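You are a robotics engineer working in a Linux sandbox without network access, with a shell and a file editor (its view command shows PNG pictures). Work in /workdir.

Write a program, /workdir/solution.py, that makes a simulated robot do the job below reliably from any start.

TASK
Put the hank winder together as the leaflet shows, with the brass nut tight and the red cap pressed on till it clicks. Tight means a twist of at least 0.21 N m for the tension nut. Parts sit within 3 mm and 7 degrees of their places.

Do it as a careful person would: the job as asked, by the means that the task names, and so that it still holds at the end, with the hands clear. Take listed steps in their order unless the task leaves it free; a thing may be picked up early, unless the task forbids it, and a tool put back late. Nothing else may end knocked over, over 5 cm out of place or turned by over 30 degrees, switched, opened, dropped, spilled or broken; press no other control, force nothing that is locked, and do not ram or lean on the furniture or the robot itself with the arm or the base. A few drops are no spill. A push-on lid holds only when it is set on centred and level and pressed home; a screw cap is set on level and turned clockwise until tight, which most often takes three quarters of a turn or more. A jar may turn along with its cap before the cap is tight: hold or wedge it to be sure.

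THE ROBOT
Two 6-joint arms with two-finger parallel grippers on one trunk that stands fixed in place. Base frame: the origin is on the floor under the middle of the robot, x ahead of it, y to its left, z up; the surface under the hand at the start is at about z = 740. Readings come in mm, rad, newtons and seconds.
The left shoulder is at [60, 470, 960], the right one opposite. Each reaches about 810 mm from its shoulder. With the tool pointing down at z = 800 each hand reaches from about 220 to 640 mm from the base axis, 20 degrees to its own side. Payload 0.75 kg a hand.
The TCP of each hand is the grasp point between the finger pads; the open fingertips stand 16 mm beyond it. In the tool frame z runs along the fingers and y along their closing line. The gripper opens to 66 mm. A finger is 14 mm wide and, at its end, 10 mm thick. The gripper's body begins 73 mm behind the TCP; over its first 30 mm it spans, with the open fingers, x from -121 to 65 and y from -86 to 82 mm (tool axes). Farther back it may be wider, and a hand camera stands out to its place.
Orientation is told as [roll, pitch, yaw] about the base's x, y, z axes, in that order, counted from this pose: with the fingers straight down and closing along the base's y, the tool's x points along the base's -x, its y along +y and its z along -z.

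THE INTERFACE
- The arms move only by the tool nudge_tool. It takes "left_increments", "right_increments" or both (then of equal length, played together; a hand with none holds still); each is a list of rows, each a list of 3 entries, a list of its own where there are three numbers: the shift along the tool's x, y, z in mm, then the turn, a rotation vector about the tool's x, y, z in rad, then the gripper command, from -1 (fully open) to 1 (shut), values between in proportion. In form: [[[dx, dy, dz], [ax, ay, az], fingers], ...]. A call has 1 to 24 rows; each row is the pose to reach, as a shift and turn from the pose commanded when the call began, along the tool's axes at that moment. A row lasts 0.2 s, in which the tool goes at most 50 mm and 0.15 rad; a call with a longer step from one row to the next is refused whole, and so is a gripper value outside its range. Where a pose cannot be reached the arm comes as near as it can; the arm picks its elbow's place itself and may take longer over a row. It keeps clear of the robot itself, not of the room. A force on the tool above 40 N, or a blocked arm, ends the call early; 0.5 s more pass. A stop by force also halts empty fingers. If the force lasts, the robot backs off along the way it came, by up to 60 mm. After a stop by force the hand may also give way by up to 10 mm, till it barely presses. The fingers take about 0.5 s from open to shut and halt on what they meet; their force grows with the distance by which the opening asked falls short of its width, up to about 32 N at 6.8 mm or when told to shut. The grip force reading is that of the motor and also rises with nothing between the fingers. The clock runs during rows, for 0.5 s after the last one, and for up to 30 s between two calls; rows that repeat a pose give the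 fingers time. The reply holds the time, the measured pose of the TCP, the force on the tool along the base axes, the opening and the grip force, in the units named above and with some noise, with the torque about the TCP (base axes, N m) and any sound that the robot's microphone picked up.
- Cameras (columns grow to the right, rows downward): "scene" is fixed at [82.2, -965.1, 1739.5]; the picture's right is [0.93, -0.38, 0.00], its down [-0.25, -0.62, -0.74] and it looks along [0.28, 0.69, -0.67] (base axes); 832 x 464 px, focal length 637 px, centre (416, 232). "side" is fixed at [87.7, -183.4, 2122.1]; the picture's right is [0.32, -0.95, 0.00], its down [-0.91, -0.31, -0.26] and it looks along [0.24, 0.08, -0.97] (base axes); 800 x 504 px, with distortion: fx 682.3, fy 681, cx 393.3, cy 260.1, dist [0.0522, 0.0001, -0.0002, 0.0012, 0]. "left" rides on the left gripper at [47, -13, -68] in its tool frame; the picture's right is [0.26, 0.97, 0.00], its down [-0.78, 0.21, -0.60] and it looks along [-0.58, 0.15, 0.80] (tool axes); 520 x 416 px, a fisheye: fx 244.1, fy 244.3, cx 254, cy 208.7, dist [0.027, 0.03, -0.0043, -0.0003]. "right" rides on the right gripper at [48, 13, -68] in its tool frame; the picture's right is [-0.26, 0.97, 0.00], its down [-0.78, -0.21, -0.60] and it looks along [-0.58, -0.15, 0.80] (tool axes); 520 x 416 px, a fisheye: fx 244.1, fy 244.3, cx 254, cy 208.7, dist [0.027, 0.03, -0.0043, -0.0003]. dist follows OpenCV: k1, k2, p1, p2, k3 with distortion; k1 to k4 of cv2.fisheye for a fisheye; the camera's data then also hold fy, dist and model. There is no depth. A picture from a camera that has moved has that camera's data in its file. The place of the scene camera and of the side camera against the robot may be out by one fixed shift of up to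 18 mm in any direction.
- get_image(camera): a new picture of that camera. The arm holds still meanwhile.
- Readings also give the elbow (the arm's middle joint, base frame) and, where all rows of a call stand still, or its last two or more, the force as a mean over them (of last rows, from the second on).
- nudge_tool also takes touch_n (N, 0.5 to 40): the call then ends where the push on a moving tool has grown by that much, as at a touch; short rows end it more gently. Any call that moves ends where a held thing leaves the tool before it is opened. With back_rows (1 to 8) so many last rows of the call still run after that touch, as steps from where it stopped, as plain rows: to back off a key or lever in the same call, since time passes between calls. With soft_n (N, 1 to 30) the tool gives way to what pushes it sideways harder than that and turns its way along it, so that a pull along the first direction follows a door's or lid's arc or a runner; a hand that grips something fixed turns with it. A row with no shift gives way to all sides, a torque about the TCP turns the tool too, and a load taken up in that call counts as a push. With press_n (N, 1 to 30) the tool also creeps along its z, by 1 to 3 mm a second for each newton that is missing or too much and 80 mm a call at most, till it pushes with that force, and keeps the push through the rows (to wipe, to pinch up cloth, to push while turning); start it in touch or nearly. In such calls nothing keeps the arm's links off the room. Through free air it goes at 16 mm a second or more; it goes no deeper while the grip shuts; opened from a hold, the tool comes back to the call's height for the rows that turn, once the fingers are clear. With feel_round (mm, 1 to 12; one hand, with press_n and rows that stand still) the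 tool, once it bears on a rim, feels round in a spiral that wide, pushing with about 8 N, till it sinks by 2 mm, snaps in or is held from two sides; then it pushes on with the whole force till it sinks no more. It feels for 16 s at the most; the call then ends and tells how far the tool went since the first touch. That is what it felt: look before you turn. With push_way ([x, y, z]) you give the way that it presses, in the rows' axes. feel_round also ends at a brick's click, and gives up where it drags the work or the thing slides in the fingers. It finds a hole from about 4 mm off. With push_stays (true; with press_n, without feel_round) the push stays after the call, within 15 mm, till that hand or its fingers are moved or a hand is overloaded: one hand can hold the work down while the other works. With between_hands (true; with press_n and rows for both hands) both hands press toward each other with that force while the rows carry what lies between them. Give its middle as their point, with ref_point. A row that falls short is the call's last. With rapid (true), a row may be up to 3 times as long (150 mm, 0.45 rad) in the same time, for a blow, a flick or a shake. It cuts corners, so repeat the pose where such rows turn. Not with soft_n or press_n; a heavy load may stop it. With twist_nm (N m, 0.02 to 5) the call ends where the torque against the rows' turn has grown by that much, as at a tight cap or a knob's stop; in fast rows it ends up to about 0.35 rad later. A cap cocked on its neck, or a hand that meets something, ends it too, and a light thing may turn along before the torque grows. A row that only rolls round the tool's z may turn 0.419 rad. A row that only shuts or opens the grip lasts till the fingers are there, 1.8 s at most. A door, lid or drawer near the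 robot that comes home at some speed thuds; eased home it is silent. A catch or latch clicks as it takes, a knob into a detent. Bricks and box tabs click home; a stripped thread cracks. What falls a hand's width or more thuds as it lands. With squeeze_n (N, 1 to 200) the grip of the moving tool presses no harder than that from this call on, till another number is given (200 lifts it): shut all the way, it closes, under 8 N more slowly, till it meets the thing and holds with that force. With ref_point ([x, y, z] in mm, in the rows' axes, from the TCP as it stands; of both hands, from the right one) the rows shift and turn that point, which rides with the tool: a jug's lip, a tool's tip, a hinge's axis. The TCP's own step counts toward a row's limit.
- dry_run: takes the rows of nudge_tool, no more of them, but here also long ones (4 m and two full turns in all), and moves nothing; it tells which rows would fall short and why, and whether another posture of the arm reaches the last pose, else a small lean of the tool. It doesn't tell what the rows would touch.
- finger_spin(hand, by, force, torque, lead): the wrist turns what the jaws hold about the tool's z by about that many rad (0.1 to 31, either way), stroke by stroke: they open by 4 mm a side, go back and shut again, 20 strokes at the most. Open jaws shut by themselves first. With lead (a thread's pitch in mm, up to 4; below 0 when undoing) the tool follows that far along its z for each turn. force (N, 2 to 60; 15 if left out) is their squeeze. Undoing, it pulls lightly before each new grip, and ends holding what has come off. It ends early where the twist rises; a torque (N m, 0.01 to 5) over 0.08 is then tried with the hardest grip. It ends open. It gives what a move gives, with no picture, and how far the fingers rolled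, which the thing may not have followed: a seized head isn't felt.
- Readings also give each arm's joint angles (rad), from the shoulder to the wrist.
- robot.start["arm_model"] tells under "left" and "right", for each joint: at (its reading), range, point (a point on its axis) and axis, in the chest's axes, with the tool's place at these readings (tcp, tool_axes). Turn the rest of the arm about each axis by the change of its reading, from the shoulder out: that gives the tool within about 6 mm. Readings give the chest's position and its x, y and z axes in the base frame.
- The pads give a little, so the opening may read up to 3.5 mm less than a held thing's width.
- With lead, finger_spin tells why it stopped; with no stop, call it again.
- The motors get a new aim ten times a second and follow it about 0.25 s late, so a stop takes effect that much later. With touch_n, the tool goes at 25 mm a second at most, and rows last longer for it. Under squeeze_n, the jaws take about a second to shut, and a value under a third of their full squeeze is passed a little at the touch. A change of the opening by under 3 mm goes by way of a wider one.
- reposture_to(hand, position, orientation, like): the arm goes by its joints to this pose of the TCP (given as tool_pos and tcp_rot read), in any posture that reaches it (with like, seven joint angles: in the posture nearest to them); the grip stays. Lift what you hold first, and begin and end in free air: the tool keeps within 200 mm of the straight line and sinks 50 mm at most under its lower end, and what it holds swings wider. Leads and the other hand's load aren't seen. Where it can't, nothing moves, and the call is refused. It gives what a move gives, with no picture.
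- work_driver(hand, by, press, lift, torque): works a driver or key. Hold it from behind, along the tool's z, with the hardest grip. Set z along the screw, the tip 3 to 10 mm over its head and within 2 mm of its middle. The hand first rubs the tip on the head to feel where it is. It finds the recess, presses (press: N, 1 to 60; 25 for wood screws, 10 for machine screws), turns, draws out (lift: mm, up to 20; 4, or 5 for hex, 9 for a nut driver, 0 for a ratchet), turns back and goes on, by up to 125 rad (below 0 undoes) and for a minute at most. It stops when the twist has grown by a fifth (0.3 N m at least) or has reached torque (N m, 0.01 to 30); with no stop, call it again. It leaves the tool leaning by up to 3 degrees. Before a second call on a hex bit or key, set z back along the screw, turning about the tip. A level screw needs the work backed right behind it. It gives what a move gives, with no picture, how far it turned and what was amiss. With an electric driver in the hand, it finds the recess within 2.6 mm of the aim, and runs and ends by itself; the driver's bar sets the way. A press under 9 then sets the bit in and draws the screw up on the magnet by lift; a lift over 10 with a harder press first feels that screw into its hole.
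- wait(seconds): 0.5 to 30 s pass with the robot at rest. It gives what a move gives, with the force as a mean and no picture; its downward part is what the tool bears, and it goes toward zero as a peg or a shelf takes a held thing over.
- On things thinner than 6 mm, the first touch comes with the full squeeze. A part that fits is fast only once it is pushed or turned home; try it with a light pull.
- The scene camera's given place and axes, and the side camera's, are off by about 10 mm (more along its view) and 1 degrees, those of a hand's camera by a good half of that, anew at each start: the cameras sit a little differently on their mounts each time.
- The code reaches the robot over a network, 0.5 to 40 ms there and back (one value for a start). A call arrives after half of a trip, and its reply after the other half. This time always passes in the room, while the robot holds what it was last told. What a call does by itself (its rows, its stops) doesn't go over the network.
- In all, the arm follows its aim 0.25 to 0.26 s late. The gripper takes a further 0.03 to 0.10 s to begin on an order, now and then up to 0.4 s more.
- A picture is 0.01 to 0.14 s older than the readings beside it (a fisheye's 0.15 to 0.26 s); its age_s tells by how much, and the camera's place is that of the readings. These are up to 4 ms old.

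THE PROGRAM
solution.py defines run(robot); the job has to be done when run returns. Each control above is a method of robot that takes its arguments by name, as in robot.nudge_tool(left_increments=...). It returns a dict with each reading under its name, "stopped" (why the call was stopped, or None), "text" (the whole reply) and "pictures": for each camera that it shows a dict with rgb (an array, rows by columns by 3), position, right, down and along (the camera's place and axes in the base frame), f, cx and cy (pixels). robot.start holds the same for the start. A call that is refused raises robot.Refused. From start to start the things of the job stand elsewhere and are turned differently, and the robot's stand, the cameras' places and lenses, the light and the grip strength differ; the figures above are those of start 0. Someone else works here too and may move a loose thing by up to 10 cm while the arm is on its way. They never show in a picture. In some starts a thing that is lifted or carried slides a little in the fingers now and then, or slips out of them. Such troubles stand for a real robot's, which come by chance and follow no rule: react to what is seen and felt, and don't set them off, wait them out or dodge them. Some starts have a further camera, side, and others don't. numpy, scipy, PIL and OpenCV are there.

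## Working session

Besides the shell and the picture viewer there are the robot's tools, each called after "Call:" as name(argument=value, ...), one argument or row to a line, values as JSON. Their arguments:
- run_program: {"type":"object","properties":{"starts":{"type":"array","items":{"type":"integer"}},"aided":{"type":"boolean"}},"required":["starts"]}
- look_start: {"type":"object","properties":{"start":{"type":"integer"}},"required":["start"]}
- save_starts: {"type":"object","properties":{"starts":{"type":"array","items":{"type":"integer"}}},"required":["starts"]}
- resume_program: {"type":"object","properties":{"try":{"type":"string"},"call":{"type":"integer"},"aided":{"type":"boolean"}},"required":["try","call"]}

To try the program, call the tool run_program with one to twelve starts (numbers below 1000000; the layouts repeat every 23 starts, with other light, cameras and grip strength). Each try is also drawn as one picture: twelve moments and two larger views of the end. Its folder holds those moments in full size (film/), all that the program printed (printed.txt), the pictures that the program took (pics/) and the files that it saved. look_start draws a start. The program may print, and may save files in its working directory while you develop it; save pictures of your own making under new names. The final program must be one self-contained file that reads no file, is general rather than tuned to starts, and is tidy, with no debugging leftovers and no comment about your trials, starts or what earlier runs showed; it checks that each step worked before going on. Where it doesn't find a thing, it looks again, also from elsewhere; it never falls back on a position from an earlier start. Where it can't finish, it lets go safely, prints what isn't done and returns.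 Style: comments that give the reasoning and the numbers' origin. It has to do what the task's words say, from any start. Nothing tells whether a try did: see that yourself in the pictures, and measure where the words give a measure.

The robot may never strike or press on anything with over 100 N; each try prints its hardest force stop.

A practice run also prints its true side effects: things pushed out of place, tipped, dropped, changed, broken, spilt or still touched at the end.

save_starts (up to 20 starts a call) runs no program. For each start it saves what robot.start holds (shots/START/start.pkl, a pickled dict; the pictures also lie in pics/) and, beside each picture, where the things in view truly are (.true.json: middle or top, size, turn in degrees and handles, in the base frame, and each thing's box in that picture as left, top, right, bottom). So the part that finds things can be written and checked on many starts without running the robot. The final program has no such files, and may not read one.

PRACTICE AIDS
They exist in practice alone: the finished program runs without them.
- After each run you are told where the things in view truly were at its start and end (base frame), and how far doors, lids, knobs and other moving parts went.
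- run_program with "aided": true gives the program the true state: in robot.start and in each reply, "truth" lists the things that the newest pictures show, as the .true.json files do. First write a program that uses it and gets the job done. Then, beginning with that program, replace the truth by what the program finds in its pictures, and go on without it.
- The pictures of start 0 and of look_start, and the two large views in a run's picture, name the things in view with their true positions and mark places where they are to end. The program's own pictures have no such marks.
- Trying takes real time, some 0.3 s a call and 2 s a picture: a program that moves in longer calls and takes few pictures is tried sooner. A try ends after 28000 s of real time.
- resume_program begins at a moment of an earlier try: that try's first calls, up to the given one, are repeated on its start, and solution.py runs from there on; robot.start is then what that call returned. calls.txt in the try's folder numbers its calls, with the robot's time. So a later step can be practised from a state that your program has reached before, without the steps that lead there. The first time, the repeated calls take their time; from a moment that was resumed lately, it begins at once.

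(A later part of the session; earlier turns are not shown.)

Call:
run_program(
  starts=[1012,1013,1014,1015,1016,1017,1018,1019,1020,1021,1022,1023],
)

```text
start 1012: the program ran to its end; ended at 1386 s after 788 calls; force stops 0; side effects: none; picture: runs/028_start1012/film.png
truly, at the start (base frame, mm): cork drag washer middle [405.0, 86.0, 755.0], turned 110.0 degrees; feed spool middle [649.0, -45.0, 760.0], turned -63.0 degrees; tension cone middle [308.0, -43.0, 748.0], turned 107.0 degrees; line guide middle [560.0, -130.0, 782.0], turned -90.0 degrees; arm bush middle [451.0, 192.0, 754.0], turned -41.0 degrees; winding arm middle [580.0, 98.0, 760.0], turned 11.0 degrees; hank peg middle [310.0, 182.0, 773.0], turned -110.0 degrees; hank peg middle [574.0, -226.0, 773.0], turned 65.0 degrees; tension nut middle [511.0, 20.0, 758.0], turned 85.0 degrees; spindle cap middle [299.0, 77.0, 749.0], turned -137.0 degrees; winder parts board middle [470.0, -5.0, 752.0], turned -90.0 degrees
truly, at the end (base frame, mm): cork drag washer middle [460.0, -250.0, 760.0], turned 65.0 degrees; feed spool middle [460.0, -250.0, 786.0], turned 147.0 degrees; tension cone middle [460.0, -250.0, 814.0], turned 38.0 degrees; line guide middle [460.0, -313.0, 787.0], turned -90.0 degrees; arm bush middle [460.0, -430.0, 768.0], turned -107.0 degrees; winding arm middle [460.0, -430.0, 790.0], turned -91.0 degrees; hank peg middle [459.0, -495.0, 816.0], turned -166.0 degrees; hank peg middle [461.0, -365.0, 816.0], turned 75.0 degrees; tension nut middle [460.0, -250.0, 831.0], turned 16.0 degrees; spindle cap middle [460.0, -430.0, 808.0], turned -153.0 degrees; winder base middle [460.0, -365.0, 787.0], turned -90.0 degrees; yellow beaded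 hook middle [377.0, -658.0, 756.0], turned -82.0 degrees; blue beaded hook middle [462.0, -676.0, 756.0], turned -96.0 degrees; yellow rig braid middle [390.0, -763.0, 750.0]; red beaded hook middle [559.0, -662.0, 756.0], turned -76.0 degrees
The nut: not where it was: nut.
The winding arm: the fingers closed to 30.1 mm, not to its 28 mm.
The winding arm: the fingers closed to 30.3 mm, not to its 28 mm.
The winder is put together.

start 1013: the program ran to its end; ended at 1374 s after 829 calls; force stops 0; side effects: none; picture: runs/028_start1013/film.png
truly, at the start (base frame, mm): cork drag washer middle [362.0, -80.0, 753.0], turned -160.0 degrees; feed spool middle [623.0, 67.0, 766.0], turned -97.0 degrees; tension cone middle [639.0, 195.0, 748.0], turned -98.0 degrees; line guide middle [560.0, -30.0, 782.0], turned -90.0 degrees; arm bush middle [302.0, 236.0, 753.0], turned -85.0 degrees; winding arm middle [460.0, 135.0, 765.0], turned -90.0 degrees; hank peg middle [535.0, 277.0, 773.0], turned 41.0 degrees; hank peg middle [577.0, -112.0, 773.0], turned -102.0 degrees; tension nut middle [345.0, 183.0, 758.0], turned -153.0 degrees; spindle cap middle [532.0, 42.0, 758.0], turned -47.0 degrees; winder base middle [460.0, -265.0, 787.0], turned -90.0 degrees; winder parts board middle [470.0, 95.0, 752.0], turned -90.0 degrees
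truly, at the end (base frame, mm): cork drag washer middle [460.0, -150.0, 760.0], turned 171.0 degrees; feed spool middle [460.0, -150.0, 786.0], turned 106.0 degrees; tension cone middle [460.0, -150.0, 814.0], turned -152.0 degrees; line guide middle [460.0, -213.0, 787.0], turned -90.0 degrees; arm bush middle [460.0, -330.0, 768.0], turned -33.0 degrees; winding arm middle [460.0, -329.0, 790.0], turned -90.0 degrees; hank peg middle [460.0, -394.0, 816.0], turned -36.0 degrees; hank peg middle [460.0, -265.0, 816.0], turned 62.0 degrees; tension nut middle [460.0, -150.0, 831.0], turned 145.0 degrees; spindle cap middle [460.0, -330.0, 808.0], turned -103.0 degrees; yellow beaded hook middle [377.0, -558.0, 756.0], turned -82.0 degrees; blue beaded hook middle [463.0, -575.0, 756.0], turned -96.0 degrees; yellow rig braid middle [391.0, -663.0, 750.0]; winder base middle [460.0, -265.0, 787.0], turned -90.0 degrees; blue rig braid middle [471.0, -678.0, 750.0]; rig parts board middle [470.0, -675.0, 747.0], turned -90.0 degrees
The peg: the fingers are held up.
The winder is put together.

start 1014: the program ran to its end; ended at 1283 s after 795 calls; force stops 0; side effects: none; picture: runs/028_start1014/film.png
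truly, at the start (base frame, mm): cork drag washer middle [344.0, -1.0, 754.0], turned -108.0 degrees; feed spool middle [572.0, 161.0, 769.0], turned 95.0 degrees; tension cone middle [611.0, -104.0, 748.0], turned 69.0 degrees; line guide middle [576.0, -24.0, 782.0], turned -92.0 degrees; arm bush middle [358.0, 130.0, 763.0], turned -2.0 degrees; winding arm middle [480.0, 143.0, 765.0], turned -92.0 degrees; hank peg middle [531.0, 49.0, 782.0], turned -140.0 degrees; hank peg middle [390.0, 286.0, 773.0], turned 73.0 degrees; tension nut middle [418.0, 55.0, 758.0], turned -78.0 degrees; spindle cap middle [497.0, -48.0, 758.0], turned -54.0 degrees; winder base middle [460.0, -265.0, 787.0], turned -90.0 degrees; winder parts board middle [489.0, 103.0, 752.0], turned -92.0 degrees
truly, at the end (base frame, mm): cork drag washer middle [460.0, -150.0, 760.0], turned -74.0 degrees; feed spool middle [460.0, -150.0, 786.0], turned -90.0 degrees; tension cone middle [461.0, -150.0, 814.0], turned 78.0 degrees; line guide middle [460.0, -213.0, 787.0], turned -90.0 degrees; arm bush middle [461.0, -330.0, 768.0], turned -56.0 degrees; winding arm middle [460.0, -329.0, 790.0], turned -90.0 degrees; hank peg middle [460.0, -264.0, 816.0], turned 158.0 degrees; hank peg middle [461.0, -395.0, 816.0], turned 0.0 degrees; tension nut middle [460.0, -150.0, 831.0], turned -105.0 degrees; spindle cap middle [460.0, -330.0, 808.0], turned -80.0 degrees; yellow beaded hook middle [377.0, -558.0, 756.0], turned -82.0 degrees; blue beaded hook middle [462.0, -576.0, 756.0], turned -96.0 degrees; yellow rig braid middle [390.0, -663.0, 750.0]; winder base middle [460.0, -265.0, 787.0], turned -90.0 degrees; blue rig braid middle [470.0, -678.0, 750.0]; rig parts board middle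 [470.0, -675.0, 747.0], turned -90.0 degrees
The winder is put together.

start 1015: the program ran to its end; ended at 1383 s after 838 calls; force stops 0; side effects: none; picture: runs/028_start1015/film.png
truly, at the start (base frame, mm): cork drag washer middle [310.0, -3.0, 746.0], turned -175.0 degrees; feed spool middle [470.0, 101.0, 769.0], turned 119.0 degrees; tension cone middle [614.0, 55.0, 757.0], turned -54.0 degrees; line guide middle [566.0, 23.0, 782.0], turned -90.0 degrees; arm bush middle [306.0, 162.0, 753.0], turned 88.0 degrees; winding arm middle [453.0, 243.0, 764.0], turned -105.0 degrees; hank peg middle [300.0, 121.0, 773.0], turned -96.0 degrees; hank peg middle [609.0, -52.0, 773.0], turned 92.0 degrees; tension nut middle [522.0, 179.0, 758.0], turned 119.0 degrees; spindle cap middle [345.0, 67.0, 758.0], turned 73.0 degrees; winder parts board middle [476.0, 148.0, 752.0], turned -90.0 degrees; winder base middle [460.0, -215.0, 787.0], turned -90.0 degrees
truly, at the end (base frame, mm): cork drag washer middle [456.0, -100.0, 760.0], turned -66.0 degrees; feed spool middle [456.0, -100.0, 786.0], turned 34.0 degrees; tension cone middle [456.0, -101.0, 814.0], turned -49.0 degrees; line guide middle [456.0, -163.0, 787.0], turned 91.0 degrees; arm bush middle [458.0, -280.0, 768.0], turned 134.0 degrees; winding arm middle [458.0, -280.0, 790.0], turned 91.0 degrees; hank peg middle [457.0, -215.0, 816.0], turned -134.0 degrees; hank peg middle [460.0, -345.0, 816.0], turned 16.0 degrees; tension nut middle [456.0, -100.0, 831.0], turned 56.0 degrees; spindle cap middle [459.0, -280.0, 808.0], turned 35.0 degrees; yellow beaded hook middle [377.0, -508.0, 756.0], turned -82.0 degrees; blue beaded hook middle [462.0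, -526.0, 756.0], turned -96.0 degrees; yellow rig braid middle [390.0, -613.0, 750.0]; yellow lead weight middle [396.0, -697.0, 757.0], turned -104.0 degrees; blue rig braid middle [470.0, -628.0, 750.0]; rig parts board middle [470.0, -625.0, 747.0], turned -90.0 degrees
The nut: it is not between the fingers.
The nut: not where it was: nut.
The winder is put together.

start 1016: the program ran to its end; ended at 1457 s after 892 calls; force stops 0; side effects: none; picture: runs/028_start1016/film.png
truly, at the start (base frame, mm): cork drag washer middle [375.0, -25.0, 755.0], turned -90.0 degrees; feed spool middle [569.0, 174.0, 769.0], turned 165.0 degrees; tension cone middle [490.0, 29.0, 757.0], turned -160.0 degrees; line guide middle [560.0, -30.0, 782.0], turned -90.0 degrees; arm bush middle [377.0, -105.0, 753.0], turned 17.0 degrees; winding arm middle [621.0, -74.0, 756.0], turned 176.0 degrees; hank peg middle [637.0, 115.0, 773.0], turned -70.0 degrees; hank peg middle [546.0, -126.0, 773.0], turned -165.0 degrees; tension nut middle [317.0, 285.0, 749.0], turned -24.0 degrees; spindle cap middle [519.0, 85.0, 758.0], turned 87.0 degrees; winder parts board middle [470.0, 95.0, 752.0], turned -90.0 degrees; yellow lead weight middle [396.0, -747.0, 757.0], turned -104.0 degrees; yellow rig braid middle [390.0, -663.0, 750.0]; yellow beaded hook middle [377.0, -558.0, 756.0], turned -82.0 degrees; blue lead weight middle [470.0, -772.0, 757.0], turned -80.0 degrees; blue rig braid middle [470.0, -678.0, 750.0]
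truly, at the end (base frame, mm): cork drag washer middle [459.0, -150.0, 760.0], turned -75.0 degrees; feed spool middle [460.0, -150.0, 786.0], turned -125.0 degrees; tension cone middle [460.0, -150.0, 814.0], turned -155.0 degrees; line guide middle [460.0, -213.0, 787.0], turned -91.0 degrees; arm bush middle [460.0, -330.0, 768.0], turned 109.0 degrees; winding arm middle [460.0, -330.0, 790.0], turned 89.0 degrees; hank peg middle [461.0, -265.0, 816.0], turned -106.0 degrees; hank peg middle [458.0, -395.0, 816.0], turned -35.0 degrees; tension nut middle [460.0, -150.0, 831.0], turned -119.0 degrees; spindle cap middle [460.0, -330.0, 808.0], turned 21.0 degrees; yellow beaded hook middle [377.0, -558.0, 756.0], turned -82.0 degrees; blue beaded hook middle [462.0, -576.0, 756.0], turned -96.0 degrees; yellow rig braid middle [390.0, -663.0, 750.0]; winder base middle [460.0, -265.0, 787.0], turned -90.0 degrees; blue rig braid middle [470.0, -678.0, 750.0]; rig parts board middle [470.0, -675.0, 747.0], turned -90.0 degrees
The spool: not where it was: spool.
The nut: it is not between the fingers.
The winder is put together.

start 1017: the program ran to its end; ended at 1393 s after 825 calls; force stops 0; side effects: none; picture: runs/028_start1017/film.png
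truly, at the start (base frame, mm): cork drag washer middle [307.0, 87.0, 746.0], turned 119.0 degrees; feed spool middle [530.0, -12.0, 769.0], turned 110.0 degrees; tension cone middle [411.0, 199.0, 748.0], turned 39.0 degrees; line guide middle [560.0, -130.0, 782.0], turned -90.0 degrees; arm bush middle [299.0, -119.0, 753.0], turned -84.0 degrees; winding arm middle [460.0, 35.0, 765.0], turned -90.0 degrees; hank peg middle [352.0, -72.0, 782.0], turned 6.0 degrees; hank peg middle [620.0, 86.0, 773.0], turned 80.0 degrees; tension nut middle [480.0, -97.0, 758.0], turned -139.0 degrees; spindle cap middle [405.0, -196.0, 751.0], turned -179.0 degrees; winder base middle [460.0, -365.0, 787.0], turned -90.0 degrees; winder parts board middle [470.0, -5.0, 752.0], turned -90.0 degrees; winder leaflet middle [831.0, -285.0, 873.0], turned -88.0 degrees; yellow beaded hook middle [377.0, -658.0, 756.0], turned -82.0 degrees
truly, at the end (base frame, mm): cork drag washer middle [459.0, -250.0, 760.0], turned -165.0 degrees; feed spool middle [459.0, -250.0, 786.0], turned -72.0 degrees; tension cone middle [459.0, -250.0, 814.0], turned -108.0 degrees; line guide middle [460.0, -313.0, 787.0], turned -89.0 degrees; arm bush middle [459.0, -430.0, 768.0], turned 12.0 degrees; winding arm middle [460.0, -430.0, 790.0], turned -90.0 degrees; hank peg middle [461.0, -495.0, 816.0], turned -45.0 degrees; hank peg middle [459.0, -366.0, 816.0], turned 15.0 degrees; tension nut middle [459.0, -250.0, 831.0], turned 170.0 degrees; spindle cap middle [460.0, -430.0, 808.0], turned 139.0 degrees; yellow beaded hook middle [377.0, -658.0, 756.0], turned -82.0 degrees; winder base middle [459.0, -365.0, 787.0], turned -90.0 degrees; blue beaded hook middle [462.0, -676.0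, 756.0], turned -96.0 degrees; yellow rig braid middle [390.0, -763.0, 750.0]; red beaded hook middle [559.0, -662.0, 756.0], turned -76.0 degrees
The winding arm: the fingers closed to 30.3 mm, not to its 28 mm.
The winding arm: the fingers closed to 30.9 mm, not to its 28 mm.
The winder is put together.

start 1018: the program ran to its end; ended at 1445 s after 911 calls; force stops 0; side effects: none; picture: runs/028_start1018/film.png
truly, at the start (base frame, mm): cork drag washer middle [547.0, -62.0, 755.0], turned -98.0 degrees; feed spool middle [686.0, 106.0, 765.0], turned -2.0 degrees; tension cone middle [361.0, 275.0, 748.0], turned -154.0 degrees; line guide middle [610.0, -30.0, 782.0], turned -90.0 degrees; arm bush middle [546.0, 45.0, 763.0], turned -45.0 degrees; winding arm middle [523.0, 125.0, 757.0], turned -169.0 degrees; hank peg middle [579.0, 198.0, 782.0], turned 67.0 degrees; hank peg middle [471.0, 202.0, 782.0], turned 86.0 degrees; tension nut middle [459.0, 55.0, 758.0], turned 154.0 degrees; spindle cap middle [390.0, -90.0, 751.0], turned -3.0 degrees; winder parts board middle [520.0, 95.0, 752.0], turned -90.0 degrees; winder base middle [510.0, -265.0, 787.0], turned -90.0 degrees
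truly, at the end (base frame, mm): cork drag washer middle [509.0, -150.0, 760.0], turned -95.0 degrees; feed spool middle [510.0, -150.0, 786.0], turned -12.0 degrees; tension cone middle [510.0, -149.0, 814.0], turned 40.0 degrees; line guide middle [510.0, -213.0, 787.0], turned -90.0 degrees; arm bush middle [510.0, -330.0, 768.0], turned -94.0 degrees; winding arm middle [510.0, -330.0, 790.0], turned 89.0 degrees; hank peg middle [509.0, -394.0, 816.0], turned -4.0 degrees; hank peg middle [511.0, -264.0, 816.0], turned 45.0 degrees; tension nut middle [510.0, -150.0, 831.0], turned 40.0 degrees; spindle cap middle [510.0, -330.0, 808.0], turned -40.0 degrees; yellow beaded hook middle [427.0, -558.0, 756.0], turned -82.0 degrees; blue beaded hook middle [512.0, -576.0, 756.0], turned -96.0 degrees; yellow rig braid middle [440.0, -663.0, 750.0]; winder base middle [510.0, -265.0, 787.0], turned -90.0 degrees; blue rig braid middle [520.0, -678.0, 750.0]; yellow lead weight middle [446.0, -747.0, 757.0], turned -104.0 degrees
The winding arm: it is not between the fingers.
The winder is put together.

start 1019: the program ran to its end; ended at 1313 s after 774 calls; force stops 0; side effects: none; picture: runs/028_start1019/film.png
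truly, at the start (base frame, mm): cork drag washer middle [362.0, -99.0, 746.0], turned -136.0 degrees; feed spool middle [459.0, 263.0, 769.0], turned -100.0 degrees; tension cone middle [619.0, 126.0, 754.0], turned -134.0 degrees; line guide middle [560.0, -30.0, 782.0], turned -90.0 degrees; arm bush middle [314.0, 4.0, 754.0], turned -10.0 degrees; winding arm middle [572.0, 20.0, 757.0], turned -180.0 degrees; hank peg middle [566.0, 261.0, 782.0], turned 149.0 degrees; hank peg middle [298.0, -57.0, 773.0], turned 148.0 degrees; tension nut middle [510.0, 78.0, 758.0], turned -60.0 degrees; spindle cap middle [303.0, 59.0, 749.0], turned -149.0 degrees; winder parts board middle [470.0, 95.0, 752.0], turned -90.0 degrees; winder base middle [460.0, -265.0, 787.0], turned -90.0 degrees
truly, at the end (base frame, mm): cork drag washer middle [460.0, -149.0, 760.0], turned -14.0 degrees; feed spool middle [459.0, -150.0, 786.0], turned -77.0 degrees; tension cone middle [459.0, -150.0, 814.0], turned 178.0 degrees; line guide middle [460.0, -213.0, 787.0], turned 90.0 degrees; arm bush middle [460.0, -330.0, 768.0], turned -36.0 degrees; winding arm middle [460.0, -330.0, 790.0], turned 90.0 degrees; hank peg middle [459.0, -394.0, 816.0], turned 62.0 degrees; hank peg middle [460.0, -264.0, 816.0], turned 105.0 degrees; tension nut middle [460.0, -150.0, 831.0], turned -141.0 degrees; spindle cap middle [460.0, -330.0, 808.0], turned -153.0 degrees; yellow beaded hook middle [377.0, -558.0, 756.0], turned -82.0 degrees; blue beaded hook middle [462.0, -576.0, 756.0], turned -96.0 degrees; yellow rig braid middle [390.0, -663.0, 750.0]; winder base middle [460.0, -265.0, 787.0], turned -90.0 degrees; blue rig braid middle [470.0, -678.0, 750.0]; rig parts board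 middle [470.0, -675.0, 747.0], turned -90.0 degrees
The bush: it is not between the fingers.
The winder is put together.

start 1020: the program ran to its end; ended at 1415 s after 865 calls; force stops 0; side effects: none; picture: runs/028_start1020/film.png
truly, at the start (base frame, mm): cork drag washer middle [614.0, -80.0, 754.0], turned 45.0 degrees; feed spool middle [657.0, 97.0, 760.0], turned -153.0 degrees; tension cone middle [341.0, 18.0, 757.0], turned -18.0 degrees; line guide middle [560.0, -130.0, 782.0], turned -90.0 degrees; arm bush middle [437.0, -108.0, 763.0], turned 148.0 degrees; winding arm middle [431.0, 79.0, 762.0], turned 101.0 degrees; hank peg middle [336.0, 142.0, 782.0], turned -171.0 degrees; hank peg middle [473.0, -35.0, 782.0], turned -96.0 degrees; tension nut middle [320.0, -75.0, 753.0], turned 8.0 degrees; spindle cap middle [308.0, -33.0, 751.0], turned 92.0 degrees; winder parts board middle [470.0, -5.0, 752.0], turned -90.0 degrees; winder base middle [460.0, -365.0, 787.0], turned -90.0 degrees
truly, at the end (base frame, mm): cork drag washer middle [459.0, -250.0, 760.0], turned -60.0 degrees; feed spool middle [460.0, -250.0, 786.0], turned 94.0 degrees; tension cone middle [459.0, -250.0, 814.0], turned -157.0 degrees; line guide middle [459.0, -313.0, 787.0], turned -90.0 degrees; arm bush middle [459.0, -430.0, 768.0], turned 117.0 degrees; winding arm middle [460.0, -430.0, 790.0], turned 89.0 degrees; hank peg middle [459.0, -495.0, 816.0], turned 135.0 degrees; hank peg middle [461.0, -366.0, 816.0], turned -75.0 degrees; tension nut middle [459.0, -250.0, 831.0], turned 48.0 degrees; spindle cap middle [460.0, -430.0, 808.0], turned -99.0 degrees; yellow beaded hook middle [377.0, -658.0, 756.0],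 turned -82.0 degrees; winder base middle [459.0, -365.0, 787.0], turned -90.0 degrees; blue beaded hook middle [462.0, -676.0, 756.0], turned -96.0 degrees; yellow rig braid middle [390.0, -763.0, 750.0]; red beaded hook middle [559.0, -662.0, 756.0], turned -76.0 degrees
The winder is put together.

start 1021: the program ran to its end; ended at 1507 s after 893 calls; force stops 0; side effects: none; picture: runs/028_start1021/film.png
truly, at the start (base frame, mm): cork drag washer middle [314.0, 118.0, 751.0], turned 62.0 degrees; feed spool middle [422.0, 364.0, 769.0], turned 101.0 degrees; tension cone middle [694.0, 241.0, 748.0], turned 111.0 degrees; line guide middle [560.0, 70.0, 782.0], turned -90.0 degrees; arm bush middle [517.0, 125.0, 763.0], turned -161.0 degrees; winding arm middle [430.0, 186.0, 762.0], turned 95.0 degrees; hank peg middle [506.0, 380.0, 773.0], turned -113.0 degrees; hank peg middle [592.0, 112.0, 782.0], turned 6.0 degrees; tension nut middle [305.0, 203.0, 755.0], turned 97.0 degrees; spindle cap middle [586.0, 386.0, 751.0], turned 176.0 degrees; winder parts board middle [470.0, 195.0, 752.0], turned -90.0 degrees; winder base middle [460.0, -165.0, 787.0], turned -90.0 degrees
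truly, at the end (base frame, mm): cork drag washer middle [460.0, -50.0, 760.0], turned 22.0 degrees; feed spool middle [460.0, -50.0, 786.0], turned 5.0 degrees; tension cone middle [459.0, -50.0, 814.0], turned 178.0 degrees; line guide middle [460.0, -113.0, 787.0], turned -90.0 degrees; arm bush middle [460.0, -230.0, 768.0], turned 154.0 degrees; winding arm middle [460.0, -230.0, 790.0], turned 90.0 degrees; hank peg middle [459.0, -165.0, 816.0], turned -169.0 degrees; hank peg middle [461.0, -295.0, 816.0], turned -41.0 degrees; tension nut middle [460.0, -50.0, 831.0], turned -86.0 degrees; spindle cap middle [460.0, -230.0, 808.0], turned 15.0 degrees; yellow beaded hook middle [377.0, -458.0, 756.0], turned -82.0 degrees; yellow rig braid middle [391.0, -563.0, 750.0]; blue beaded hook middle [462.0, -475.0, 756.0], turned -96.0 degrees; yellow lead weight middle [396.0, -647.0, 757.0], turned -104.0 degrees; blue rig braid middle [471.0, -578.0, 750.0]; rig parts board middle [470.0, -575.0, 747.0], turned -90.0 degrees
The winding arm: the fingers closed to 30.2 mm, not to its 28 mm.
The winding arm: not where it was: winding arm.
The winder is put together.

start 1022: the program ran to its end; ended at 1322 s after 762 calls; force stops 0; side effects: none; picture: runs/028_start1022/film.png
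truly, at the start (base frame, mm): cork drag washer middle [368.0, 143.0, 755.0], turned -90.0 degrees; feed spool middle [554.0, 113.0, 768.0], turned 104.0 degrees; tension cone middle [504.0, 20.0, 757.0], turned -20.0 degrees; line guide middle [492.0, -92.0, 782.0], turned -91.0 degrees; arm bush middle [388.0, 65.0, 763.0], turned 154.0 degrees; winding arm middle [555.0, -139.0, 754.0], turned -83.0 degrees; hank peg middle [453.0, 42.0, 782.0], turned -35.0 degrees; hank peg middle [306.0, -32.0, 782.0], turned -142.0 degrees; tension nut middle [361.0, 7.0, 758.0], turned 141.0 degrees; spindle cap middle [565.0, 238.0, 749.0], turned -117.0 degrees; winder base middle [410.0, -315.0, 787.0], turned -90.0 degrees; winder parts board middle [405.0, 35.0, 752.0], turned -91.0 degrees; winder leaflet middle [730.0, -43.0, 873.0], turned -81.0 degrees
truly, at the end (base frame, mm): cork drag washer middle [408.0, -200.0, 760.0], turned 145.0 degrees; feed spool middle [408.0, -200.0, 786.0], turned 1.0 degrees; tension cone middle [408.0, -200.0, 814.0], turned 80.0 degrees; line guide middle [408.0, -263.0, 787.0], turned -90.0 degrees; arm bush middle [409.0, -380.0, 768.0], turned 61.0 degrees; winding arm middle [410.0, -380.0, 790.0], turned 89.0 degrees; hank peg middle [409.0, -445.0, 816.0], turned -121.0 degrees; hank peg middle [411.0, -315.0, 816.0], turned -175.0 degrees; tension nut middle [409.0, -200.0, 831.0], turned 86.0 degrees; spindle cap middle [409.0, -380.0, 808.0], turned 158.0 degrees; yellow beaded hook middle [327.0, -608.0, 756.0], turned -82.0 degrees; blue beaded hook middle [412.0, -626.0, 756.0], turned -96.0 degrees; winder base middle [409.0, -315.0, 787.0], turned -90.0 degrees; yellow rig braid middle [340.0, -713.0, 750.0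]; red beaded hook middle [509.0, -612.0, 756.0], turned -76.0 degrees; blue rig braid middle [420.0, -728.0, 750.0]
The winder is put together.

start 1023: the program ran to its end; ended at 1158 s after 693 calls; force stops 0; side effects: none; picture: runs/028_start1023/film.png
truly, at the start (base frame, mm): cork drag washer middle [492.0, -115.0, 755.0], turned 152.0 degrees; feed spool middle [446.0, 137.0, 769.0], turned -131.0 degrees; tension cone middle [349.0, 93.0, 757.0], turned 103.0 degrees; line guide middle [560.0, -130.0, 782.0], turned -90.0 degrees; arm bush middle [339.0, 197.0, 754.0], turned -7.0 degrees; winding arm middle [483.0, -7.0, 765.0], turned -146.0 degrees; hank peg middle [552.0, -220.0, 773.0], turned 143.0 degrees; hank peg middle [616.0, 169.0, 773.0], turned 162.0 degrees; tension nut middle [319.0, -176.0, 751.0], turned -175.0 degrees; spindle cap middle [640.0, -153.0, 749.0], turned 53.0 degrees; winder base middle [460.0, -365.0, 787.0], turned -90.0 degrees; winder parts board middle [470.0, -5.0, 752.0], turned -90.0 degrees
truly, at the end (base frame, mm): cork drag washer middle [460.0, -250.0, 760.0], turned -161.0 degrees; feed spool middle [460.0, -250.0, 786.0], turned 139.0 degrees; tension cone middle [460.0, -250.0, 814.0], turned 69.0 degrees; line guide middle [460.0, -313.0, 787.0], turned -90.0 degrees; arm bush middle [460.0, -429.0, 768.0], turned -74.0 degrees; winding arm middle [460.0, -430.0, 790.0], turned -90.0 degrees; hank peg middle [460.0, -365.0, 816.0], turned 135.0 degrees; hank peg middle [459.0, -495.0, 816.0], turned 74.0 degrees; tension nut middle [460.0, -250.0, 831.0], turned 159.0 degrees; spindle cap middle [460.0, -430.0, 808.0], turned -86.0 degrees; yellow beaded hook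 middle [377.0, -658.0, 756.0], turned -82.0 degrees; winder base middle [460.0, -365.0, 787.0], turned -90.0 degrees; blue beaded hook middle [462.0, -676.0, 756.0], turned -96.0 degrees; yellow rig braid middle [390.0, -763.0, 750.0]; red beaded hook middle [559.0, -662.0, 756.0], turned -76.0 degrees
The winder is put together.
```

```bash
cd /workdir && cp solution.py bak/solution_028.py && ls runs/028_start1012 && head -5 runs/028_start1012/calls.txt | cut -c1-300 && grep -c . runs/028_start1012/calls.txt && grep -i -E "snap|click|pop|thud|crack" runs/028_*/calls.txt | cut -c1-220 | head -40
```

```text
calls.txt
film
film.png
pics
printed.txt
solution.py
1 3.6 s nudge_tool
2 5.9 s nudge_tool
3 7.0 s wait
4 7.0 s get_image
5 11.6 s nudge_tool
788
```

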